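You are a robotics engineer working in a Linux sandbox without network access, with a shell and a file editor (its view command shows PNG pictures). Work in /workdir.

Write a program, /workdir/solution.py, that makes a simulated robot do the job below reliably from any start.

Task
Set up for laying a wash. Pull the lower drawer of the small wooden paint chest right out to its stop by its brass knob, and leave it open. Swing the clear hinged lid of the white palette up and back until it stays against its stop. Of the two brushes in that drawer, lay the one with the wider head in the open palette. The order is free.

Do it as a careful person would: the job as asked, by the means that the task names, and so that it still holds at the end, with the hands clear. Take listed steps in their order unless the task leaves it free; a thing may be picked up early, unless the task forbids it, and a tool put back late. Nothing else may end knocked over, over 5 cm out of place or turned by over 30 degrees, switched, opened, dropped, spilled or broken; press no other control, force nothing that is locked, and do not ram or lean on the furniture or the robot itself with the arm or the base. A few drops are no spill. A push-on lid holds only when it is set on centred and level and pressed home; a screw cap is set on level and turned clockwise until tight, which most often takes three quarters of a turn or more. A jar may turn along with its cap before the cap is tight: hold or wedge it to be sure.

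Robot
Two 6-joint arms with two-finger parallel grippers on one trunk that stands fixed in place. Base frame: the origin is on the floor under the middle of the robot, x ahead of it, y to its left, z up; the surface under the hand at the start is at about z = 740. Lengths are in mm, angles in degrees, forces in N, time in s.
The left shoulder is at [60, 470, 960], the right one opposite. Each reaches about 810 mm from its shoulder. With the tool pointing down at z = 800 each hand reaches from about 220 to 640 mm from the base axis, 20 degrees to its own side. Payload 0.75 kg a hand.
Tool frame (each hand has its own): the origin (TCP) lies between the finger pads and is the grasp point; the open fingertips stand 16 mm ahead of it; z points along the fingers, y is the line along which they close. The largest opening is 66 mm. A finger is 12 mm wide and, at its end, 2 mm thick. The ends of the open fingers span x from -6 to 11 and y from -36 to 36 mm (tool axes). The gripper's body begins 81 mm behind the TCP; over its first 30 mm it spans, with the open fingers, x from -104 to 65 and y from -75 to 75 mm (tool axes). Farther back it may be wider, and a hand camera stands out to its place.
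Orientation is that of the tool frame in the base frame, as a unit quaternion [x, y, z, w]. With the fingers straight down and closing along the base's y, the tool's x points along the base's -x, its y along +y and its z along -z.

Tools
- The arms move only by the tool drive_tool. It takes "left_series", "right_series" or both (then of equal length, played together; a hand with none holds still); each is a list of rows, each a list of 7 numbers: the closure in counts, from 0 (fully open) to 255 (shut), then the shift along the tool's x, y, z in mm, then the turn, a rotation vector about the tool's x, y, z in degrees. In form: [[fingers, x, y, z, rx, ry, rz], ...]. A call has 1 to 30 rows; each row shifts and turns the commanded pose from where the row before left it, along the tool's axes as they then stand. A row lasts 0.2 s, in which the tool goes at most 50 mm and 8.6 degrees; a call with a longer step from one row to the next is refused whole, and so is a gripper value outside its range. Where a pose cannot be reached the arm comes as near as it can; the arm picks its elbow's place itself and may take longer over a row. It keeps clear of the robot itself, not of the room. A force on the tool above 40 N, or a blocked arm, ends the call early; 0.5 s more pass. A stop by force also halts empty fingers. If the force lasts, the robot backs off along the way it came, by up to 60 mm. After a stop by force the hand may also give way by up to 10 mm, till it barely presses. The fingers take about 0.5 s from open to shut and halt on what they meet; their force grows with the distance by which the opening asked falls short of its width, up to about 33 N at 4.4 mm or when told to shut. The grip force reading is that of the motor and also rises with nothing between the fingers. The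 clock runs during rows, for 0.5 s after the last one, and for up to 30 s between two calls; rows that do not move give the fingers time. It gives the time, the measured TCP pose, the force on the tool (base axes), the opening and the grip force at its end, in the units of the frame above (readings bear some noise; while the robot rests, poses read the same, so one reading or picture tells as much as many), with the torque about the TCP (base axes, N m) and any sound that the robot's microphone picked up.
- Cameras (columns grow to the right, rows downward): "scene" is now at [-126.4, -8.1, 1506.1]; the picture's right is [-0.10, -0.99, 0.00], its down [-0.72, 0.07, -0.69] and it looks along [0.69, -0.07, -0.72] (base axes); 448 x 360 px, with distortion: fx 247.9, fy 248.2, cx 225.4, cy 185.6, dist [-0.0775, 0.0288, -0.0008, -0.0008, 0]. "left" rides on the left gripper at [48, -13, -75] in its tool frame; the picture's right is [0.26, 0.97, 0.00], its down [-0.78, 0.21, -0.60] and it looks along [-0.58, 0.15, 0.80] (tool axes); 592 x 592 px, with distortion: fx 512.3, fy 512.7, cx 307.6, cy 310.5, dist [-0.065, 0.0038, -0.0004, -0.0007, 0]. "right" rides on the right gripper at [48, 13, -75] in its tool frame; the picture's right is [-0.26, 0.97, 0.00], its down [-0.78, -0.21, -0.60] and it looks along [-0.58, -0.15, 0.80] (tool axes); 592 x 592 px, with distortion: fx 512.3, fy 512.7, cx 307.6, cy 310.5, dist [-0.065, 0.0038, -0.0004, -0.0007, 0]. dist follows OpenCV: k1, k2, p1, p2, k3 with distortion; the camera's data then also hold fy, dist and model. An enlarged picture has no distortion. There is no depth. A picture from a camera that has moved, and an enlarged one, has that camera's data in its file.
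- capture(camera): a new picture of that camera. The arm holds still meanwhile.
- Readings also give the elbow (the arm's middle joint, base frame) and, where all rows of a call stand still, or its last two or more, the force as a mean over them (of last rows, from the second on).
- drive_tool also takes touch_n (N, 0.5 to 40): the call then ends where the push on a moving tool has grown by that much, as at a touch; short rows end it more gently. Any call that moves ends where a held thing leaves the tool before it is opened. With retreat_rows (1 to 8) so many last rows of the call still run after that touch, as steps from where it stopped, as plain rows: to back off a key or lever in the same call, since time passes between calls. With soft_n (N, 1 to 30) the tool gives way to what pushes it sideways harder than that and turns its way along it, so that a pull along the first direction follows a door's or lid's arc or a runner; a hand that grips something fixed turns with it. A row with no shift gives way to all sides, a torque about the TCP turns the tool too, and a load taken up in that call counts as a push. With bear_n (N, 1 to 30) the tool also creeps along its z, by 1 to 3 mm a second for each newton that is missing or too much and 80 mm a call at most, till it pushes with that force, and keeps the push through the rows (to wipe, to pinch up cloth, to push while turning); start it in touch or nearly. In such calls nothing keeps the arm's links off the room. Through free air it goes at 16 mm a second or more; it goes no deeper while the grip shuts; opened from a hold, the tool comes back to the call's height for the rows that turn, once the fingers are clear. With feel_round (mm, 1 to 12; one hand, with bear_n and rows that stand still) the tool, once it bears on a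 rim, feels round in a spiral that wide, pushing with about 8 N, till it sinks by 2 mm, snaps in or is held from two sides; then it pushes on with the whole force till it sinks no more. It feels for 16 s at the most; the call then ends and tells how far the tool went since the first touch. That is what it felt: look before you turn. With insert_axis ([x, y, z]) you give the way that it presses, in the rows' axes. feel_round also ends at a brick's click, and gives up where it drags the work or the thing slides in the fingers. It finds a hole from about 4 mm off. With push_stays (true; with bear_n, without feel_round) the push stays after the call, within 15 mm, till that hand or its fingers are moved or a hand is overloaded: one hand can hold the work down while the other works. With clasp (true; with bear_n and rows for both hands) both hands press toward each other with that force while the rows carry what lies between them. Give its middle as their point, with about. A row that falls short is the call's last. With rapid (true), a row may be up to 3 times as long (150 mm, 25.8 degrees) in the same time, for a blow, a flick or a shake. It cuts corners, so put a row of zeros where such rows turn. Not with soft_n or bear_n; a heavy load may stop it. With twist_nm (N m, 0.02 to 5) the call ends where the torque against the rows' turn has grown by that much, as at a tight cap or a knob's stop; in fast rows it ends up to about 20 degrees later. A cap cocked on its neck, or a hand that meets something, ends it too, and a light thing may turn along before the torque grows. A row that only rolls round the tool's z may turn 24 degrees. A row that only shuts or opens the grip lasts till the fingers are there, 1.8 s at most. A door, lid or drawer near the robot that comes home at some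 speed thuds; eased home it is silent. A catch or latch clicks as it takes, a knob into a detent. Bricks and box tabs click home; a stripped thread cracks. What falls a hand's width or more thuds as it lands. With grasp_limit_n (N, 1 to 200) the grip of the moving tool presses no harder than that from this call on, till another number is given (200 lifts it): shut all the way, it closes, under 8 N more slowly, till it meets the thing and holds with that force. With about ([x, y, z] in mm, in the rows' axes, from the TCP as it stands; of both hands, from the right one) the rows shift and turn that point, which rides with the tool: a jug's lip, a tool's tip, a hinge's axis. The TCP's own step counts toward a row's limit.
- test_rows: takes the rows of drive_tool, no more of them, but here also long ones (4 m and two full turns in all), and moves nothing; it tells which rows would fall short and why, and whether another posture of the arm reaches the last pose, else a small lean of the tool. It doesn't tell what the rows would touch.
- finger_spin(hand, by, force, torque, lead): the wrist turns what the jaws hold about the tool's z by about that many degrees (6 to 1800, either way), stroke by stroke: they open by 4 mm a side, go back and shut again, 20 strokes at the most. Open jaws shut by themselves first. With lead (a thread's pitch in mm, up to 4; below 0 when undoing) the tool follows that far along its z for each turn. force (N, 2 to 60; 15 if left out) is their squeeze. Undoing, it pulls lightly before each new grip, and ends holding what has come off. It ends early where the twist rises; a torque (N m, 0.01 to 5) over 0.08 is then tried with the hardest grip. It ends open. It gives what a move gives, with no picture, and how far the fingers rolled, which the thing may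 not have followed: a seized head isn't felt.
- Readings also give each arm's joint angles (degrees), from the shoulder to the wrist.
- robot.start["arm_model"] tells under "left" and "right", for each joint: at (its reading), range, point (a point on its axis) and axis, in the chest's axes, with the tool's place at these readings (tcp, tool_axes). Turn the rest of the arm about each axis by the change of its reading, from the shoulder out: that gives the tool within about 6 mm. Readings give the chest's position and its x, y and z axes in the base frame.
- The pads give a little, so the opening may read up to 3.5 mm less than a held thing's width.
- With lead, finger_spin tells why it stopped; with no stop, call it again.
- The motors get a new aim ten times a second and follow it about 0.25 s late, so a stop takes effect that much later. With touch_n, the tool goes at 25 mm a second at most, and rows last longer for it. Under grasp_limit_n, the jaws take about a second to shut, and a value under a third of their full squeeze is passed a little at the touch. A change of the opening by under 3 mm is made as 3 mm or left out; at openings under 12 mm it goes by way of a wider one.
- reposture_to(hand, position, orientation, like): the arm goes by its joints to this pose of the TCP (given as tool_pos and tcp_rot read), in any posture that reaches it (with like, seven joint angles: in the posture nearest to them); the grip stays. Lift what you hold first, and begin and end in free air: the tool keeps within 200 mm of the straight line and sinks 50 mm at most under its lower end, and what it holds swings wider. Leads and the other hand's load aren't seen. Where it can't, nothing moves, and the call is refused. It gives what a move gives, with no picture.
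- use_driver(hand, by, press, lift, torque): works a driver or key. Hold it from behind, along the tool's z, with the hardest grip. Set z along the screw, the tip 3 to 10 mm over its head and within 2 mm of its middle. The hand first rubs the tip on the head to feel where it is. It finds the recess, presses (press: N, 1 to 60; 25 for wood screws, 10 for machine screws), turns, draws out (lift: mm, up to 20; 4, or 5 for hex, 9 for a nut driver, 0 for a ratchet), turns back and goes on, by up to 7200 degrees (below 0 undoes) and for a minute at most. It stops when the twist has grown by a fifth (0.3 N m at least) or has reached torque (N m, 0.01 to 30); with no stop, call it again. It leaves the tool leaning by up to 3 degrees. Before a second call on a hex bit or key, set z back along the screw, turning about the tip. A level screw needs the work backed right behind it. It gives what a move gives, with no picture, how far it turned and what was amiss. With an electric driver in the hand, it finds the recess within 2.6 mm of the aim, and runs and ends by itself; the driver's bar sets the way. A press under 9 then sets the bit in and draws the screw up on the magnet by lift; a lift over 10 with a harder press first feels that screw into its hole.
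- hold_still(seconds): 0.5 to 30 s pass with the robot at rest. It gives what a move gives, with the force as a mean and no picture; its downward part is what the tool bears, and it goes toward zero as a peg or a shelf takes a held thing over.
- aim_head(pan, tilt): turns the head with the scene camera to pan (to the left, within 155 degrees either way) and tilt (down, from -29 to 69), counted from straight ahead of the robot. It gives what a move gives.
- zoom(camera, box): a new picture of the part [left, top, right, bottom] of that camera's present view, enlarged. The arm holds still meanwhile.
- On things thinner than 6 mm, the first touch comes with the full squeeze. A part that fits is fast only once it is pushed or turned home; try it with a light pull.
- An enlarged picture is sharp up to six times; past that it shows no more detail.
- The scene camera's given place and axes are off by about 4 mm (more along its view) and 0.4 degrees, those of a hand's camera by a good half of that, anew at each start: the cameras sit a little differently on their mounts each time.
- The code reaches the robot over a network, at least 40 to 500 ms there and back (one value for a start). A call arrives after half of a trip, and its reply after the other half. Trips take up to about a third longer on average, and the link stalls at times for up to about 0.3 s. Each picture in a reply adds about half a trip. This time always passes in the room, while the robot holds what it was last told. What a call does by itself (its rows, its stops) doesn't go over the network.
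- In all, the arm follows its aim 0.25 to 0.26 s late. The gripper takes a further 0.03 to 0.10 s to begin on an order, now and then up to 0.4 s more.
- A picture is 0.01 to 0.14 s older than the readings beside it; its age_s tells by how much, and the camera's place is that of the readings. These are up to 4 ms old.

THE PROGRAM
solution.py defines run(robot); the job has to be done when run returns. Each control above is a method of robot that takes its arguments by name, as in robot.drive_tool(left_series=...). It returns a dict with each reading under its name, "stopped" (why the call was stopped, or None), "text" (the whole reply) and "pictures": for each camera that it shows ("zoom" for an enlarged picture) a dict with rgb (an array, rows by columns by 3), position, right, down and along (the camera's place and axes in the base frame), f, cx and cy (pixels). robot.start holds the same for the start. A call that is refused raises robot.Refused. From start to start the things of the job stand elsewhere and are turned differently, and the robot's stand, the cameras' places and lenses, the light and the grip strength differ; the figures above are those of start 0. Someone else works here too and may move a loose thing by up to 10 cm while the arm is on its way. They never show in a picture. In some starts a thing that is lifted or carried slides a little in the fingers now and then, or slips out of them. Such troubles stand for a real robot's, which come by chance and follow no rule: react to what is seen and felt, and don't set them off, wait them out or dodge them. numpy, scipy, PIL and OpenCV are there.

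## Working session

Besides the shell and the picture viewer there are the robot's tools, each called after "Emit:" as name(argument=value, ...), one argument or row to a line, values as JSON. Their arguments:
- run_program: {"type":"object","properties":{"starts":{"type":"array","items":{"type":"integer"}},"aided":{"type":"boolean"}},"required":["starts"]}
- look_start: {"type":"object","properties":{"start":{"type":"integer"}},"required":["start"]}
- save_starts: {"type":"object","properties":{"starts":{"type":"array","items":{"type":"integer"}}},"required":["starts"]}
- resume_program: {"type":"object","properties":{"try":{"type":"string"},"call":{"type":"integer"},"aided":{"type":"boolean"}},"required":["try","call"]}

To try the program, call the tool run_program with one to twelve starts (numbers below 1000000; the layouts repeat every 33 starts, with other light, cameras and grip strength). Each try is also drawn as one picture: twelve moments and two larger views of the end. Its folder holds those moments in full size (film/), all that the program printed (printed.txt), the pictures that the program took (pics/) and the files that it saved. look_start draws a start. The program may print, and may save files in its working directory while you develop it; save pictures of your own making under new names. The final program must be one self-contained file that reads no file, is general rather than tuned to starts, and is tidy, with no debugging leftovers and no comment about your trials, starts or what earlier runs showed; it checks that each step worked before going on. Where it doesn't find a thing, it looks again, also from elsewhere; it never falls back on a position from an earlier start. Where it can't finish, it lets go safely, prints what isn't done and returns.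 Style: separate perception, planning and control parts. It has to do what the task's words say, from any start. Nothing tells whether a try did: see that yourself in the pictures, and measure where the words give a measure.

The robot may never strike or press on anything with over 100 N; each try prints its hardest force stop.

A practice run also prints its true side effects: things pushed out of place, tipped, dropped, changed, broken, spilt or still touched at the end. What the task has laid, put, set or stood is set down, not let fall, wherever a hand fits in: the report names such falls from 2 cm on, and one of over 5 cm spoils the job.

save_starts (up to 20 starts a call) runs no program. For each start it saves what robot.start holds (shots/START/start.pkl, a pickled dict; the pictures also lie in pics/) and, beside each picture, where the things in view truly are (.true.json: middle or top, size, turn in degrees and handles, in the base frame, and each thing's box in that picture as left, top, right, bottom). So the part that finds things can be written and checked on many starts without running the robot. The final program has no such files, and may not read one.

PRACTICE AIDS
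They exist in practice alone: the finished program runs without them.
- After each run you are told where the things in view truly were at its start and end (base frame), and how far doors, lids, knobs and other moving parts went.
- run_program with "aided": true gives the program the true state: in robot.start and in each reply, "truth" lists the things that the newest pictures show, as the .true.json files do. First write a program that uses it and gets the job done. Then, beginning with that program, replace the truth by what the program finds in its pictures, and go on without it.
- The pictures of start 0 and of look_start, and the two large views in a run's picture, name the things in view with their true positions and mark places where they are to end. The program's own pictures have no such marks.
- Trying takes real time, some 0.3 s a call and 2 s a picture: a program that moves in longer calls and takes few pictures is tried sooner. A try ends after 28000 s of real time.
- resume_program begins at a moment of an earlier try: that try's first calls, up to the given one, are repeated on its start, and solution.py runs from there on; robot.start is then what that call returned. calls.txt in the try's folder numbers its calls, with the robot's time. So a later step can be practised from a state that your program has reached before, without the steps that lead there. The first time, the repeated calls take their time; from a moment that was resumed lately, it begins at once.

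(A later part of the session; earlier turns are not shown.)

```bash
cd /workdir; cat src/1_perception.py
```

```text
# ======================================================================================
# Perception: from pictures to poses
# ======================================================================================


class View:
    """One picture with its camera."""

    def __init__(self, picture):
        u, _, vt = np.linalg.svd(np.array([picture[k] for k in ("right", "down", "along")], float).T)
        self.rgb = np.ascontiguousarray(picture["rgb"], np.uint8)
        self.pose = pose(u @ vt, picture["position"])
        self.focal = np.array([picture["f"], picture.get("fy") or picture["f"]], float)
        self.centre = np.array([picture["cx"], picture["cy"]], float)
        self.size = np.array(self.rgb.shape[1::-1])
        self.dist = np.zeros(5) if picture.get("dist") is None else np.array(picture["dist"], float)

    @property
    def position(self):
        return self.pose[:3, 3]

    def _distort(self, xy):
        k1, k2, p1, p2 = self.dist[:4]
        x, y = xy[..., 0], xy[..., 1]
        r = np.minimum(x * x + y * y, 2.5)
        gain = 1 + k1 * r + k2 * r * r
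        return np.stack([x * gain + 2 * p1 * x * y + p2 * (r + 2 * x * x),
                         y * gain + 2 * p2 * x * y + p1 * (r + 2 * y * y)], -1)

    def pixels(self, spots):
        local = (spots - self.position) @ self.pose[:3, :3]
        xy = np.clip(local[..., :2] / np.maximum(local[..., 2:], 1.0), -5, 5)
        return self._distort(xy) * self.focal + self.centre

    def rays(self, pixels):
        seen = (np.asarray(pixels, float) - self.centre) / self.focal
        xy = seen
        for _ in range(6):
            xy = xy + seen - self._distort(xy)
        return unit(points(xy[..., 0], xy[..., 1], 1.0) @ self.pose[:3, :3].T)

    def colours(self, spots):
        """The colours seen at a two-dimensional array of places; NaN outside the picture."""
        uv = self.pixels(spots).astype(np.float32)
        return cv2.remap(self.rgb.astype(np.float32), uv[..., 0], uv[..., 1], cv2.INTER_LINEAR,
                         borderValue=(np.nan,) * 3)

    def box_around(self, spots):
        """A part of the picture, of the picture's own shape, that holds these places."""
        uv = self.pixels(spots).reshape(-1, 2)
        half = self.size / 2 * np.clip((np.ptp(uv, axis=0) / self.size).max(), 1 / 6, 1)
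        middle = np.clip((uv.min(0) + uv.max(0)) / 2, half, self.size - half)
        return [float(v) for v in (*(middle - half), *(middle + half))]


def at_height(origin, rays, z):
    return origin + rays * (z - origin[2]) / rays[..., 2:]


def lightness(rgb):
    return np.log(rgb.min(-1) + 15.0)


def light_rectangles(view, half, z, count=3):
    """The likeliest poses of a light, level rectangle on a darker ground."""
    step, radius = 5.0, 130
    gaze = yaw_of(view.pose) + 90
    middle = place(flat_pose(0, 0, gaze), 600 * X)
    ticks = np.arange(-radius, radius + 1) * step
    cells = np.rint(half / step).astype(int)
    found = []
    for yaw in gaze + np.arange(-90, 90, 3.0):
        frame = flat_pose(middle[0], middle[1], yaw)
        top = np.log(view.colours(place(frame, points(ticks[:, None], ticks, z))).mean(-1) + 15)
        sides = []
        for axis, sign in itertools.product((0, 1), (1, -1)):
            slope = np.nan_to_num(ndimage.gaussian_filter1d(top, 1.3, axis, order=1))
            edge = ndimage.uniform_filter1d(np.clip(sign * slope, -0.02, 0.08), 2 * cells[1 - axis], 1 - axis)
            sides.append(np.roll(ndimage.maximum_filter1d(edge, 3, axis), sign * cells[axis], axis))
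        score = ndimage.gaussian_filter(np.sum(sides, 0), 1.0)
        i, j = np.unravel_index(score.argmax(), score.shape)
        found.append((score[i, j], frame @ flat_pose(ticks[i], ticks[j], 0)))
    best = []
    for _, frame in sorted(found, key=lambda item: -item[0]):
        if all(apart(frame, other)[0] > 40 or apart(frame, other)[1] > 8 for other in best):
            best.append(frame)
    return best[:count]


# ---- the palette ----

RimMarks = namedtuple("RimMarks", "origin rays normals")
RIM_STRETCHES = 88


def mark_rim(view, palette, search):
    """Sight lines to the bright bead of the tray's rim, near where this pose puts it."""
    across = np.arange(-search - 5, search + 5.1, 0.25)
    spots, normals = [], []
    for normal in (X, -X, Y, -Y):
        along = np.cross(Z, normal)
        out, length = abs(normal[:2]) @ RIM_HALF, abs(along[:2]) @ RIM_HALF
        count = int(length // 10 - 1.5) * 2
        stations = (np.arange(count * 5) - count * 2.5 + 0.5) * 2
        strip = place(palette, RIM_Z * Z + stations[:, None, None] * along + (out + across)[:, None] * normal)
        profiles = np.median(lightness(view.colours(strip)).reshape(count, 5, -1), 1)
        slope = np.nan_to_num(ndimage.gaussian_filter1d(profiles, 2.5, order=1)) * 4
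        rise, fall = np.maximum(slope, 0), np.maximum(-slope, 0)
        ridge = np.max([np.sqrt(np.roll(rise, k, 1) * np.roll(fall, -k, 1)) for k in range(7, 12)], 0)
        ridge = ndimage.gaussian_filter1d(ridge, 1.5) * (abs(across) <= search)
        for i in np.flatnonzero(ridge.max(1) > 0.025):
            spots.append(strip[5 * i + 2, ridge[i].argmax()])
            normals.append(normal[:2])
    return RimMarks(view.position, np.reshape(spots, (-1, 3)) - view.position, np.reshape(normals, (-1, 2)))


def rim_misses(marks, palette):
    origin = place(np.linalg.inv(palette), marks.origin)
    spots = at_height(origin, marks.rays @ palette[:3, :3], RIM_Z)
    return (spots[:, :2] * marks.normals).sum(1) - abs(marks.normals) @ RIM_HALF


def fit_rim(view, guess, searches=(16, 6, 3)):
    """The level pose of the tray near a guess, and the share of its rim that bears it out."""
    def moved(x):
        return shift(x[3] * unit(place(guess, RIM_Z * Z) - view.position)) @ guess @ flat_pose(*x[:3])

    x = np.zeros(4)
    for search in searches:
        marks = mark_rim(view, moved(x), search)
        x = least_squares(lambda x: np.r_[rim_misses(marks, moved(x)), x * [0.002, 0.002, 0.002, 0.05]],
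                          x, loss="cauchy", f_scale=search / 8).x
    return guess @ flat_pose(*x[:3]), (abs(rim_misses(marks, moved(x))) < 1.2).sum() / RIM_STRETCHES


def paint_at(view, frame, ys, z):
    """How much the colour varies along some strips across the tray."""
    rgb = np.log(view.colours(place(frame, points(np.arange(-80, 81, 2.0), ys[:, None], z))) + 15)
    return np.nan_to_num((rgb - rgb.mean(-1, keepdims=True)).std(1)).mean()


def face_tab(view, palette):
    """The tray's pose turned so that x points at the tab: the empty brush well then lies toward +y."""
    well = np.arange(DIVIDER_Y + 5, RIM_HALF[1] - 5, 2.0)
    return min((palette, palette @ flat_pose(0, 0, 180)),
               key=lambda frame: sum(paint_at(view, frame, well, z) for z in (TABLE_Z + 5, RIM_Z)))


def fit_tray(view, guess):
    """As fit_rim, for a rough guess. The divider looks like an end of the rim, but beyond a true end it is dark."""
    def light_beyond(frame):
        x, y = grid(np.arange(-90, 91, 4), TRAY_HALF[1] + np.arange(4, 21, 2))
        strips = [place(frame, points(x, end * y, [[TABLE_Z], [RIM_Z]])) for end in (1, -1)]
        return sum(np.nan_to_num(view.colours(strip), nan=128).mean((1, 2)).min() for strip in strips)

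    shifted = fit_rim(view, guess)[0] @ shift(points(0, np.arange(-32, 33, 8), 0))
    palette, share = fit_rim(view, min(shifted, key=light_beyond))
    return face_tab(view, palette), share


def vividness(view, palette):
    """How strong the colour is at each place on the tray's floor; NaN where the picture is overexposed."""
    spots = place(palette, points(np.arange(-80, 81.0), np.arange(-125, 100.0)[:, None], TRAY_FLOOR + 2))
    rgb = np.nan_to_num(view.colours(spots))
    burnt = cv2.GaussianBlur(np.float32(rgb.max(-1) > 245), (0, 0), 3) > 0.1
    return np.where(burnt, np.nan, np.log(cv2.GaussianBlur(rgb, (0, 0), 3) + 15).std(-1))


def is_unveiled(now, veiled):
    """Whether most of the paints are more vivid than they were under the shut lid."""
    shown = np.isfinite(now + veiled)
    paints = shown & (veiled > np.percentile(veiled[shown], 60))
    note("clear", 100 * np.median(now[paints] / veiled[paints]))
    return np.median(now[paints] / veiled[paints]) > 1.08


def paint_features(view, palette):
    spots = points(np.arange(-160, 160, 0.7)[:, None], np.arange(-210, 210, 0.7), TABLE_Z + 6)
    grey = np.nan_to_num(view.colours(place(palette, spots))).mean(-1).astype(np.uint8)
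    keys, codes = cv2.SIFT_create(contrastThreshold=0.015).detectAndCompute(grey, None)
    return np.array([spots[round(k.pt[1]), round(k.pt[0])] for k in keys]), codes


def match_paint(reference, view, palette):
    """Places on the tray's floor (palette frame) and the hand camera's sight lines to them, or None."""
    spots, codes = paint_features(view, palette)
    if len(spots) < 20:
        return None
    pairs = {a.trainIdx: a.queryIdx for a, b in cv2.BFMatcher().knnMatch(reference[1], codes, 2)
             if a.distance < 0.8 * b.distance}
    if len(pairs) < 20:
        return None
    known, seen = reference[0][list(pairs.values())], spots[list(pairs)]
    agree = cv2.findHomography(known[:, :2], seen[:, :2], cv2.RANSAC, 4.0)[1].ravel() > 0
    if agree.sum() < 20:
        return None
    return known[agree], place(palette, seen[agree]) - view.position


def track_paint(reference, view, palette):
    """The tray's pose from the paints on its floor, or None where too few of them show."""
    match = match_paint(reference, view, palette)
    if match is None:
        return None
    known, seen = (spots[:, 0] + 1j * spots[:, 1] for spots in (match[0], view.position + match[1]))
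    turn = np.vdot(known - known.mean(), seen - seen.mean())
    middle = seen.mean() - known.mean() * turn / abs(turn)
    return flat_pose(middle.real, middle.imag, np.angle(turn, deg=True))


def is_tipped(reference, view, palette):
    """Whether the paints on its floor show the tray to be tipped up about its rear edge."""
    def misses(x):
        frame = palette @ flat_pose(*x[:3]) @ turned_about(points(-TRAY_HALF[0], 0, TABLE_Z), spin(Y, -x[3]))
        return np.cross(unit(match[1]), place(frame, match[0]) - view.position).ravel()

    match = match_paint(reference, view, palette)
    tilt = least_squares(misses, np.zeros(4), loss="soft_l1", f_scale=0.3).x[3] if match else 0.0
    note("tilt" if tilt > 0.3 or not match else "confirm level", tilt)
    return tilt > 1.5


# ---- the arms' own errors ----

def fit_arm(name, looks, reference, palette):
    """An arm's true kinematics, from (joints, view) pairs in which its camera sees the tray.
    Also gives the share of the rim marks that the result explains."""
    spread = np.array([1.5, 0.5, 0.5, 3, 3, 3, 5, 5, 1, 1.5, 1.5, 1.5, 0.2, 0.2, 0.2])
    joints = np.array([q for q, _ in looks])
    read = ArmModel(name).tool(joints)

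    def as_seen(errors):
        model = ArmModel(name, errors)
        return read @ np.linalg.inv(model.tool(joints) @ model.mount) @ palette

    def solve(misses, errors, scale):
        def cost(errors):
            m = np.concatenate(misses(as_seen(errors))) / scale
            return np.r_[0.5 * np.sign(m) * np.sqrt(np.log1p(m * m)), errors / spread]
        return least_squares(cost, errors, x_scale=spread, max_nfev=40).x

    def paint_misses(frames):
        return [(at_height(place(np.linalg.inv(f), view.position), m[1] @ f[:3, :3], TABLE_Z + 6) - m[0]).ravel()
                for f, (_, view), m in zip(frames, looks, matches) if m]

    matches = [match_paint(reference, view, palette) for _, view in looks]
    if sum(m is not None for m in matches) < 3:
        return ArmModel(name), 0.0
    errors = solve(paint_misses, np.zeros(15), 15.0)
    for search in (6, 3):
        marks = [mark_rim(view, f, search) for (_, view), f in zip(looks, as_seen(errors))]
        errors = solve(lambda frames: list(map(rim_misses, marks, frames)), errors, search / 6)
    misses = np.concatenate(list(map(rim_misses, marks, as_seen(errors))))
    return ArmModel(name, errors), (abs(misses) < 0.8).mean()


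# ---- the chest ----

def brassiness(rgb):
    red, green, blue = np.moveaxis(rgb + 4.0, -1, 0)
    return (green - blue) / (green + blue), (red - green) / (red + green)


def brass_blobs(rgb):
    yellow, red = brassiness(cv2.GaussianBlur(np.nan_to_num(rgb), (0, 0), 1.0))
    return ndimage.gaussian_filter(yellow - red, 5.0) - ndimage.gaussian_filter(yellow - red, 12.0)


def fit_chest(view, guess):
    """The chest's pose from the two knobs, one above the other, and the level seams of its front; or None."""
    ys, zs = np.arange(-170, 170.1, 1.0), np.arange(TABLE_Z - 10, BOARD_Z - 20, 1.0)

    def front(frame, depth):
        return np.nan_to_num(view.colours(place(frame, points(depth, ys, zs[:, None]))))

    def seams(frame):
        return (np.diff(np.log(front(frame, CHEST_FRONT) + 15).mean(1), axis=0) ** 2).sum()

    chest = guess
    for _ in range(2):
        blobs = brass_blobs(front(chest, 0.0))
        gap = int(UPPER_KNOB_Z - KNOB_Z)
        pairs = np.minimum(blobs[:-gap], blobs[gap:])
        i, j = np.unravel_index(pairs.argmax(), pairs.shape)
        if pairs[i, j] < 0.03:
            return None
        knob = at_height(view.position, place(chest, [0, ys[j], zs[i]]) - view.position, KNOB_Z)
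        chest = max(flat_pose(knob[0], knob[1], yaw_of(chest) + np.arange(-6, 6.1, 0.25)), key=seams)
    return chest


def measure_travel(view, chest):
    """How far the lower knob, brass with wood on either side, stands out from its shut place; or None."""
    travels, ys = np.arange(-30, DRAWER_TRAVEL + 35), np.arange(-36, 37.0)
    rgb = np.nan_to_num(view.colours(place(chest, points(-travels[:, None], ys, KNOB_Z))))
    yellow, red = (ndimage.gaussian_filter(shade, 4.0) for shade in brassiness(cv2.GaussianBlur(rgb, (0, 0), 1.0)))
    brass = yellow - red
    in_wood = np.minimum(red[:, :-48], red[:, 48:]) > min(red.min() + 0.045, 0.06)
    knob = (brass[:, 24:-24] - np.maximum(brass[:, :-48], brass[:, 48:])) * in_wood
    note("travel", knob.max(), np.sort(knob.max(1))[-45])
    return travels[knob.max(1).argmax()] if knob.max() > 0.1 else None


def find_knob(view, expected):
    """The middle of the brass knob that a hand camera sees near an expected place, or None."""
    yellow, _ = brassiness(cv2.GaussianBlur(view.rgb.astype(np.float32), (0, 0), 1.2))
    across = unit(np.cross(Z, expected - view.position))
    knobs = []
    for level in np.arange(0.2, 0.4, 0.02):
        mask = cv2.morphologyEx((yellow > level).astype(np.uint8), cv2.MORPH_OPEN, np.ones((5, 5)))
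        for contour in cv2.findContours(mask, cv2.RETR_EXTERNAL, cv2.CHAIN_APPROX_NONE)[0]:
            hull = cv2.convexHull(contour)
            m = cv2.moments(hull)
            if m["m00"] > max(900, 0.7 * np.pi * cv2.minEnclosingCircle(hull)[1] ** 2):
                sight = view.rays(np.array([m["m10"], m["m01"]]) / m["m00"])
                knobs.append(view.position + sight * KNOB_SIZE / np.ptp(view.rays(hull[:, 0]) @ across))
    knobs = [knob for knob in knobs if norm(knob - expected) < 18]
    return np.median(knobs, 0) if knobs else None


def track_chest(before, after, chest):
    """The chest's pose in a later view, from how far the board on its top has slid."""
    margin = 60
    xs, ys = (np.arange(-half - margin - 8, half + margin + 8) for half in BOARD_HALF)
    spots = place(chest, points(BOARD_MIDDLE + xs[:, None], ys[ys > -2 * margin], BOARD_Z))
    old, new = (np.nan_to_num(view.colours(spots)) for view in (before, after))
    y, x = cv2.minMaxLoc(cv2.matchTemplate(new, old[margin:-margin, margin:-margin], cv2.TM_CCOEFF_NORMED))[3]
    return chest @ flat_pose(x - margin, y - margin, 0)


# ---- the brushes ----

Brush = namedtuple("Brush", "frame width")


def maroon_at(view, frame, xs, ys):
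    yellow, red = brassiness(view.colours(place(frame, points(xs[:, None], ys, 0))))
    return red - yellow


def ferrule(view, frame):
    """How much brass there is beyond the handle's end at +x, and how wide it is where the bristles begin."""
    xs, ys = HANDLE_HALF + np.arange(6.0, 31), np.arange(-24, 25.0)
    yellow = np.nan_to_num(brassiness(view.colours(place(frame, points(xs[:, None], ys, 0))))[0])
    brass = ndimage.gaussian_filter(yellow, 1.0) - max(np.median(yellow[:, :6]), np.median(yellow[:, -6:]))
    level = brass[:, abs(ys) < 4].mean()
    return level, np.percentile((brass > abs(level) / 2).sum(1), 85)


def fit_brush(view, line):
    """The brush whose handle lies along this frame's x. The handle is thickest near the brass ferrule."""
    xs = np.arange(-140, 141.0)
    seen = maroon_at(view, line, xs, np.arange(-10, 10.1, 0.5))
    maroon, in_picture = np.nan_to_num(seen), ~np.isnan(seen).any(1)
    thickness = (maroon > np.percentile(maroon.max(1), 90) * 0.4).sum(1) + 0.01

    def likeness(x, end):
        shape = np.interp(end * (xs - x), *HANDLE_SHAPE, left=0, right=0) * in_picture + 0.01
        brass, _ = ferrule(view, line @ flat_pose(x, 0, 90 - 90 * end))
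        return unit(shape) @ unit(thickness) + 0.3 * np.clip(brass, 0, 0.08)

    x, end = max(itertools.product(np.arange(-50, 51, 2), (1, -1)), key=lambda option: likeness(*option))
    frame = line @ flat_pose(x, 0, 90 - 90 * end)
    return Brush(frame, ferrule(view, frame)[1])


def sight_handle(view, brush, station):
    """How far to the side of its expected place a hand camera sees this station of the handle; or None."""
    xs, ys = np.arange(-HANDLE_HALF, BRUSH_END), np.arange(-22, 22.1, 0.5)
    maroon = ndimage.gaussian_filter(np.nan_to_num(maroon_at(view, brush, xs, ys)), (2, 5))
    ridge = maroon[:, 20:-20] - np.maximum(maroon[:, :-40], maroon[:, 40:])
    here, beyond = (ridge[abs(xs - x) < 15].mean(0) for x in (station, HANDLE_HALF + 35))
    note("sight", here.max(), beyond[here.argmax()])
    return ys[20:-20][here.argmax()] if here.max() > max(0.12, 2 * beyond[here.argmax()]) else None


def is_wide(brush):
    return 0.57 < brush.width / WIDE_HEAD < 1.35


def is_new(frame, brushes):
    """Whether a handle here is another than those of these brushes."""
    return all((abs(place(np.linalg.inv(brush.frame), frame[:3, 3]))[:2] > [120, 12]).any() for brush in brushes)


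def find_brushes(view, plane, radius):
    """The brushes in a frame's x-y plane, known by their maroon handles; the widest head comes first."""
    step = 2.0
    ticks = np.arange(-radius, radius + 1, step)
    found = []
    for yaw in np.arange(0, 180, 2.0):
        frame = plane @ flat_pose(0, 0, yaw)
        seen = maroon_at(view, frame, ticks, ticks)
        maroon = cv2.GaussianBlur(np.nan_to_num(seen), (0, 0), 1.2)
        ridge = maroon - np.maximum(np.roll(maroon, 5, 1), np.roll(maroon, -5, 1))
        evidence = np.where(np.isnan(seen), 0.25, np.tanh(np.maximum(ridge, 0) / 0.15))
        score = ndimage.uniform_filter(evidence, (int(2 * HANDLE_HALF / step) + 1, 3))
        for i, j in np.argwhere((score > 0.55) & (score == ndimage.maximum_filter(score, (61, 9)))):
            found.append((score[i, j], frame @ flat_pose(ticks[i], ticks[j], 0)))
    brushes = []
    for _, line in sorted(found, key=lambda item: -item[0]):
        if is_new(line, brushes):
            brushes.append(fit_brush(view, line))
    return sorted(brushes, key=lambda brush: -brush.width)


def sight_grip(view, tool, grip):
    """A hand's pose on the brush that it holds, which may have slid and turned between the pads; or None."""
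    held = tool @ np.linalg.inv(grip)
    along, normal = held[:3, 0], tool[:3, 1]
    plane = pose(np.column_stack([along, np.cross(normal, along), normal]), held[:3, 3])
    for brush in find_brushes(view, plane, 140):
        pinch = place(np.linalg.inv(brush.frame) @ tool, (TIP - HANDLE_RADIUS) * Z)
        if abs(pinch[0]) < HANDLE_HALF and abs(pinch[1]) < 15 and brush.frame[:3, 0] @ along > -0.2:
            return np.linalg.inv(brush.frame @ np.linalg.inv(plane) @ held) @ tool
    return None
```

```bash
cd /workdir; sed -n 1,330p src/2_planning.py
```

```text
# ======================================================================================
# Planning: from poses to joint paths
# ======================================================================================

# ---- what is in the way ----

Box = namedtuple("Box", "frame low high")
Move = namedtuple("Move", "name joints score")
FAR = 3000.0
NO_LOAD = np.zeros((0, 3))
ROOM = [Box(pose(), (-FAR, -FAR, 0), (FAR, FAR, TABLE_Z))]
TABLE_EDGE = flat_pose(0, 0, -4.6) @ shift(-416 * X)
DECK = Box(pose(), (-FAR, -620, 795), (177, 620, 835))
TRUNK = [DECK, Box(pose(), (-FAR, -130, 0), (-30, 130, 1700)),
         *(Box(shift([60, 470 * side, 0]), (-150, -90, 800), (90, 90, 930)) for side in SIDES.values())]


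def lid_frame(palette, angle):
    return palette @ turned_about(HINGE, spin(Y, -np.asarray(angle, float)))


def lid_angle_at(palette, tool):
    """The angle of a lid that passes between the fingers."""
    x, _, z = place(np.linalg.inv(palette), tool[:3, 3]) - HINGE
    return np.degrees(np.arctan2(z, x) - np.arcsin((np.mean(LID_Z) - HINGE[2]) / np.hypot(x, z)))


def palette_boxes(palette, angle):
    """The tray's walls with its narrow side well, and the lid with its tab."""
    (x, y), lid = TRAY_HALF, lid_frame(palette, angle)
    return [Box(palette, (x - 4, -y, 0), (x, y, TRAY_TOP)), Box(palette, (-x, -y, 0), (4 - x, y, TRAY_TOP)),
            Box(palette, (-x, DIVIDER_Y - 2, 0), (x, y, TRAY_TOP)), Box(palette, (-x, -y, 0), (x, 4 - y, TRAY_TOP)),
            Box(lid, (*-LID_HALF, LID_Z[0]), (*LID_HALF, LID_Z[1])), Box(lid, (x, -30, 778), (TAB_X, 30, 782))]


def outline(palette):
    """The shut lid with its tab, which covers all of the palette."""
    return palette_boxes(palette, 0)[-2:]


def chest_boxes(chest):
    """The chest with its upper knob, and the things that lie and stand behind and beside it."""
    return [Box(chest, (CHEST_FRONT, -197, 0), (270, 197, BOARD_Z)),
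            Box(chest, (3, -197, BOARD_Z - 8), (270, 197, BOARD_Z + 2)),
            Box(chest, (-10, -11, UPPER_KNOB_Z - 11), (CHEST_FRONT, 11, UPPER_KNOB_Z + 11)),
            Box(chest, (60, -FAR, 0), (FAR, -197, 1000)),
            Box(chest, (85, 197, 0), (FAR, FAR, 800)),
            Box(chest, (200, -FAR, 0), (FAR, FAR, FAR))]


def drawer_boxes(chest, travel):
    frame = chest @ shift(points(-np.asarray(travel, float), 0, 0))
    return [Box(frame, (CHEST_FRONT, -186, 0), (CHEST_FRONT + 12, 186, 813)),
            Box(frame, (CHEST_FRONT, 170, 0), (200, 186, 810)),
            Box(frame, (CHEST_FRONT, -186, 0), (200, -170, 810)),
            Box(frame, (-10, -11, KNOB_Z - 11), (CHEST_FRONT, 11, KNOB_Z + 11))]


def furniture(chest, travel):
    return [*TRUNK, *chest_boxes(chest), *drawer_boxes(chest, travel)]


def arm_boxes(model, joints):
    tool, elbow, wrist = model.links(joints)
    boxes = [Box(tool, (-28, -58, -70), (28, 58, TIP)), Box(tool, (-25, -77, -112), (66, 77, -70)),
             Box(tool, (-108, -45, -240), (45, 45, -77))]
    for a, b in ((model.shoulder, elbow), (elbow, wrist)):
        rot = tool_rot(azimuth(b - a), -np.degrees(np.arcsin(unit(b - a)[2])))
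        boxes.append(Box(pose(rot, a), (-55, -45, -30), (55, 45, norm(b - a) + 30)))
    return boxes


def finger_points(opening, backs=(0, 6, 14, 24, 36, 50, 70, 90)):
    """Points on the four long edges of both fingers (2 x n x 3, tool frame); the first four are the tip's."""
    back, edge, outer = grid(backs, (-1, 1), (0, 1))
    finger = points(edge * np.minimum(6 + 0.4 * back, 28),
                    opening / 2 + outer * np.minimum(2 + 0.46 * back, 26), TIP - back)
    return np.array([finger * [1, -1, 1], finger])


BODY = np.array([*((x, y, -95, 17) for x in (-6, 22) for y in (-60, -30, 0, 30, 60)),
                 (52, -13, -84, 14), (52, 13, -84, 14), (-80, 0, -105, 28), (-80, 0, -135, 28), (-45, 0, -125, 28),
                 (0, 0, -130, 38), (0, 0, -165, 40), (0, 0, -200, 42)], float)


def gaps(spots, boxes):
    """The distance of each spot from the nearest box; below zero inside one."""
    least = np.full(spots.shape[:-1], FAR)
    for frame, low, high in boxes:
        local = (spots - frame[..., None, :3, 3]) @ frame[..., :3, :3]
        out = np.maximum(np.subtract(low, local), np.subtract(local, high))
        least = np.minimum(least, norm(np.maximum(out, 0)) + np.minimum(out.max(-1), 0))
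    return least


def carried(tool, local):
    return local @ np.swapaxes(tool[..., :3, :3], -1, -2) + tool[..., None, :3, 3]


def clearance(model, joints, opening, boxes, work=(), load=NO_LOAD):
    """How far an arm and its load stay from the boxes; from the work, only the fingers need not."""
    tool, elbow, wrist = model.links(joints)
    along = np.linspace(0, 0.85, 6)[:, None]
    body = np.concatenate([carried(tool, BODY[:, :3]), elbow[..., None, :] + along * (wrist - elbow)[..., None, :]], -2)
    radii = np.r_[BODY[:, 3], [40.0] * len(along)]
    fingers = carried(tool, np.vstack([*finger_points(opening), load]))
    return np.minimum((gaps(body, [*boxes, *work]) - radii).min(-1), gaps(fingers, boxes).min(-1))


def rate_paths(model, tools, opening, boxes, work=(), cost=0.0, force=0.0):
    """Joint paths for candidate tool paths (k x n x 4 x 4), in both bends of the wrist, and a score for each:
    roomy and relaxed is high, impossible is minus infinity. The harder an arm is to push, the more its elbow
    should be bent: in a stretched arm, friction takes the force reading to the limit."""
    bent = np.interp(force, (20, 36), (58, 90))
    joints = np.concatenate([model.solve(tools, bend) for bend in (1, -1)])
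    spare = np.minimum(joints - JOINT_LOW, JOINT_HIGH - joints).min((1, 2))
    jumps = abs(np.diff(joints, axis=1, prepend=joints[:, :1])).max((1, 2))
    straight = abs(joints[..., 4]).min(1)
    able = np.flatnonzero((spare > 5) & (jumps < 50) & (straight > 10))
    score = np.full(len(joints), -np.inf)
    if len(able):
        room = clearance(model, joints[able], opening, boxes, work).min(1)
        elbow = joints[able, :, 2].min(1)
        strain = (np.interp(elbow, (0, bent - 10, bent), (bent - 10, 3, 0)) + 1.5 * np.maximum(46 - elbow, 0)
                  + np.maximum(25 - straight[able], 0) / 2 + abs(joints[able][..., [3, 5]]).max(1).sum(-1) * 0.02)
        price = np.tile(np.broadcast_to(cost, len(tools)), 2)[able]
        score[able] = np.where(room > 3, np.minimum(room, 25) - strain - price, -np.inf)
    return joints, score


def best_path(model, tools, *conditions, **more):
    joints, score = rate_paths(model, tools, *conditions, **more)
    return Move(model.name, joints[score.argmax()], score.max())


def displaced(model, move, by):
    """The same move for a thing that has turned out to lie a little elsewhere."""
    joints = model.solve(shift(by) @ model.tool(move.joints), np.sign(move.joints[0, 4]))
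    if np.isnan(joints).any():
        raise Trouble(f"the {model.name} arm does not reach that far")
    return move._replace(joints=joints)


def at(moves, stage):
    return {move.name: move.joints[stage] for move in moves}


def ends_of(paths):
    return {name: np.atleast_2d(path)[-1] for name, path in paths.items()}


def score_of(move):
    return move.score


def total(moves):
    return sum(map(score_of, moves))


def shortfall(moves):
    return sum(min(move.score - 18, 0) for move in moves)


# ---- through free air ----

def plan_transit(model, start, goal, opening, boxes, load=NO_LOAD):
    """Joint waypoints to a goal that keep clear of the boxes. Detours grow from both ends until two of them meet."""
    weight = np.array([1, 1, 0.8, 0.3, 0.4, 0.2])
    ends = np.array([start, goal])
    tight = clearance(model, ends, opening, boxes, load=load) - 2

    def free(a, b):
        joints = np.linspace(a, b, int(norm((b - a) * weight) / 1.5) + 2)
        need = np.minimum((tight + 0.8 * norm((joints[:, None] - ends) * weight)).min(1), 30)
        return all((clearance(model, joints[::n], opening, boxes, load=load) >= need[::n]).all() for n in (6, 1))

    def shortened(route):
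        while len(route) > 1:
            route = route[next(i for i in range(len(route) - 1, 0, -1) if i == 1 or free(route[0], route[i])):]
            yield route[0]

    if free(start, goal):
        return [goal]
    chance = np.random.default_rng(0)
    outward, inward = [[start]], [[goal]]
    for reach, tree in itertools.product(np.tile(np.linspace(0.15, 1.0, 150), 8), (outward, inward)):
        stem = tree[chance.integers(len(tree))][:chance.integers(1, 4)]
        step = reach * (chance.normal(size=6) * [12, 10, 15, 25, 25, 15] + [0, -25, 8, 0, 0, 0])
        twig = np.clip(stem[-1] + step, JOINT_LOW + 15, JOINT_HIGH - 15)
        if free(stem[-1], twig):
            tree.append([*stem, twig])
            if free(outward[-1][-1], inward[-1][-1]):
                return list(shortened(outward[-1] + inward[-1][::-1]))
    raise Trouble(f"the {model.name} arm finds no free way")


def plan_escape(model, joints, opening, boxes):
    """A short way back and up for a hand that is close to something."""
    if clearance(model, joints, opening, boxes) < 20:
        for back, up in ((60, 40), (30, 60), (0, 70), (60, 0), (25, 25)):
            backed = model.tool(joints) @ shift(points(0, 0, [-back / 2, -back, -back]))
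            path = model.solve(shift(points(0, 0, [0, 0, up])) @ backed, np.sign(joints[4]))
            room = clearance(model, np.vstack([joints, path]), opening, boxes)
            if abs(path - joints).max() < 45 and room.min() > min(room[0], 8) - 4:
                return path
    return joints


def parked(model):
    return model.solve(pose(tool_rot(0, 90), [300, 640 * SIDES[model.name], 1080]), 1)


def plan_looks(model, target, distance, boxes, count):
    """Joints from which the hand camera sees a target: the easiest, then those most unlike the ones before."""
    heading, dip, roll = grid(np.arange(-60, 61, 20), np.arange(30, 131, 20), np.arange(-180, 180, 45))
    rot = tool_rot(azimuth(target - model.shoulder) + heading, dip, roll)
    rot = rot[(rot @ model.gaze)[:, 2] < -0.6]
    tools = pose(rot, target - rot @ (model.lens + distance * model.gaze))[:, None]
    joints, score = rate_paths(model, tools, FULL_OPENING, boxes)
    good = np.argsort(-score)[:(score > score.max() - 6).sum()]
    joints = joints[good, 0]
    joints = joints[clearance(model, joints, FULL_OPENING, boxes) > 45]
    chosen = list(joints[:1])
    while 0 < len(chosen) < min(count, len(joints)):
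        chosen.append(joints[norm((joints[:, None] - chosen) * [2, 2, 2, 1, 1, 0.7]).min(1).argmax()])
    return chosen


def through(*stretches):
    """Candidate tool paths (k x n x 4 x 4) from single poses and from stretches of poses."""
    return np.concatenate([s if s.ndim == 4 else s[:, None] for s in stretches], 1)


# ---- holds on the palette ----

def hands_along(models, palette, side):
    """The arms for a front corner of the palette and for the rear corner across from it."""
    diagonal = palette[:3, :3] @ points(TRAY_HALF[0], side * TRAY_HALF[1], 0)
    return sorted(models.values(), key=lambda model: -model.shoulder @ diagonal)


def plan_fork(model, corner, way, boxes, force=0.0):
    """A steep hand takes a corner of the lid between its open fingers and stays with it along the palette's way.
    The path runs: above, off, on at each pose of the way, off, above."""
    out = unit(points(*corner, 0))
    dip, roll, lean, gap = grid((55, 70, 80, 92, 104, 116), (0, 180), (0, -18, 18), (26, 18))
    spot = points(*(corner * LID_HALF), LID_Z[1] - 3) - out * (FULL_OPENING / 2 + 3)
    on = (pose(spin(out, lean) @ tool_rot(azimuth(-out), dip, roll), spot)
          @ shift(points(16 * np.cos(np.radians(roll)), 0, 25 - TIP)))
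    off = shift(gap[:, None] * out - lean[:, None] / 3 * np.cross(Z, out)) @ on
    above = shift(70 * Z) @ off
    tools = through(way[0] @ above, way[0] @ off, way @ on[:, None], way[-1] @ off, way[-1] @ above)
    cost = abs(dip - 70) * (0.3 if corner[0] > 0 else 0.15) + abs(lean) * 0.2 + (26 - gap) * 0.6
    return best_path(model, tools, FULL_OPENING, boxes, ROOM, cost, force)


def plan_drag(model, way, boxes):
    """One hand pinches the lid's tab, which is nearly as wide as the jaws open: one finger goes ahead and sets itself
    against the tab's side. The path runs: above, off, beside, against, on at each pose of the way, off, above."""
    dip, roll, side = grid((66, 54, 42, 30), (0, 180), (1, -1))
    tab, aside = points(TAB_X - 6, 0, LID_Z[0] + 5), points(0, side, 0)
    on = pose(tool_rot(180, dip, roll), tab) @ shift((7 - TIP) * Z)
    askew = turned_about(tab + aside * FULL_OPENING / 2, spin(Z, 15 * side)) @ on
    entry = [shift(out * X + by * aside + up * Z) @ askew
             for out, by, up in ((25, 9, 80), (25, 9, 5), (0, 9, 0), (0, -5, 0))]
    tools = through(way[0] @ through(*entry, shift(-3 * aside) @ on), way[1:] @ on[:, None],
                    way[-1] @ shift(points(25, 0, [10, 80])) @ on[:, None])
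    return best_path(model, tools, FULL_OPENING, boxes, ROOM, 18 + 0.1 * abs(dip - 54))


def plan_shove(models, start, goal, boxes):
    """Both hands slide the palette, held by two opposite corners; where that is awkward, one drags it by the tab."""
    way = blend(start, goal, 4)
    options = [[plan_fork(model, sign * np.array([1, side]), way, boxes)
                for sign, model in zip((1, -1), hands_along(models, way[1], side))] for side in (1, -1)]
    return max(max(options, key=total), *([plan_drag(model, way, boxes)] for model in models.values()), key=shortfall)


def plan_nudge(models, palette, home, boxes):
    """One hand pushes a corner of the palette along its diagonal and toward its place; None where none can."""
    moves = []
    for corner, model in itertools.product(grid((1, -1), (1, -1)).T, models.values()):
        inward = palette[:3, :3] @ -unit(points(*(corner * LID_HALF), 0))
        gain = inward @ (home - palette)[:3, 3]
        move = plan_fork(model, corner, blend(palette, shift(gain * inward) @ palette, 4), boxes)
        if gain > 15 and move.score > -np.inf:
            moves.append(move._replace(score=move.score + gain))
    return max(moves, key=score_of, default=None)


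def plan_tow(models, start, goal, boxes):
    """One hand slides the open palette, pinched by a wall. The path runs: above, on at each pose of the way, above."""
    walls = np.concatenate([flat_pose(RIM_HALF[0], np.array([-90, 0, 80]), 90),
                            flat_pose(*grid((0, 60), (RIM_HALF[1], -RIM_HALF[1])), 0)])
    wall, tilt, flip = grid(range(len(walls)), (0, -20, 20, -40, 40), (0, 180))
    on = walls[wall.astype(int)] @ pose(tool_rot(0, 90 + tilt, flip), (TRAY_TOP - 16) * Z) @ shift(-TIP * Z)
    way = np.array([start, *blend(start, goal, 4), goal])
    tools = shift(points(0, 0, [70, 0, 0, 0, 0, 70])) @ way @ on[:, None]
    work = [*ROOM, *palette_boxes(way, LID_STOP)]
    return max((best_path(model, tools, BRUSH_OPENING, boxes, work, 0.15 * abs(tilt)) for model in models.values()),
               key=score_of)


def plan_pry(models, palette, boxes, force):
    """The lid's catch is stronger than the tray is heavy, and only the pads grip the tray. So one open hand takes
    a front corner, holds the side wall down with one pad and rolls until its other finger has raised the lid's edge.
    The other hand backs the opposite corner. The paths run: above, off, on (through the roll), off, above."""
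    toe, dips, rolls = 21.0, np.array([36.0, 39, 42]), np.linspace(9, 26.5 + 0.22 * force, 4)
    work = [*ROOM, *palette_boxes(palette, 0)]
    options = []
    for side in (1, -1):
        front, rear = hands_along(models, palette, side)
        rot = spin(X, -side * rolls) @ tool_rot(180 + side * toe, dips[:, None])
        pad, lifter = points(0, -side * FULL_OPENING / 2, TIP), points(-6, side * FULL_OPENING / 2, TIP)
        spot = points(TRAY_HALF[0] - 1 - (rot[:, :1] @ (lifter - pad))[..., 0], side * TRAY_HALF[1], TABLE_Z + 12)
        on = pose(rot, spot) @ shift(-pad)
        off, above = shift([15, 15 * side, 2]), shift([28, 28 * side, 70])
        tools = through(above @ on[:, 0], off @ on[:, 0], on, off @ on[:, -1], above @ on[:, -1])
        options.append([best_path(front, palette @ tools, FULL_OPENING, boxes, work, (dips - 48) * 2, force),
                        plan_fork(rear, -np.array([1, side]), np.array([palette] * len(rolls)), boxes, force)])
    return max(options, key=total)


# ---- the lid and the drawer ----

def plan_stretch(model, palette, first, last, boxes):
    """Open jaws straddle the lid's edge from one angle to another: one finger lifts the lid, the other eases it down
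    beyond its balance. The path runs: four poses that lead in, seven along the arc, and out."""
    edges = np.array([(TAB_X, 0, 0), *((LID_HALF[0], side * 125, 0) for side in (1, -1)),
                      *((80, side * LID_HALF[1], 90 * side) for side in (1, -1))])
```

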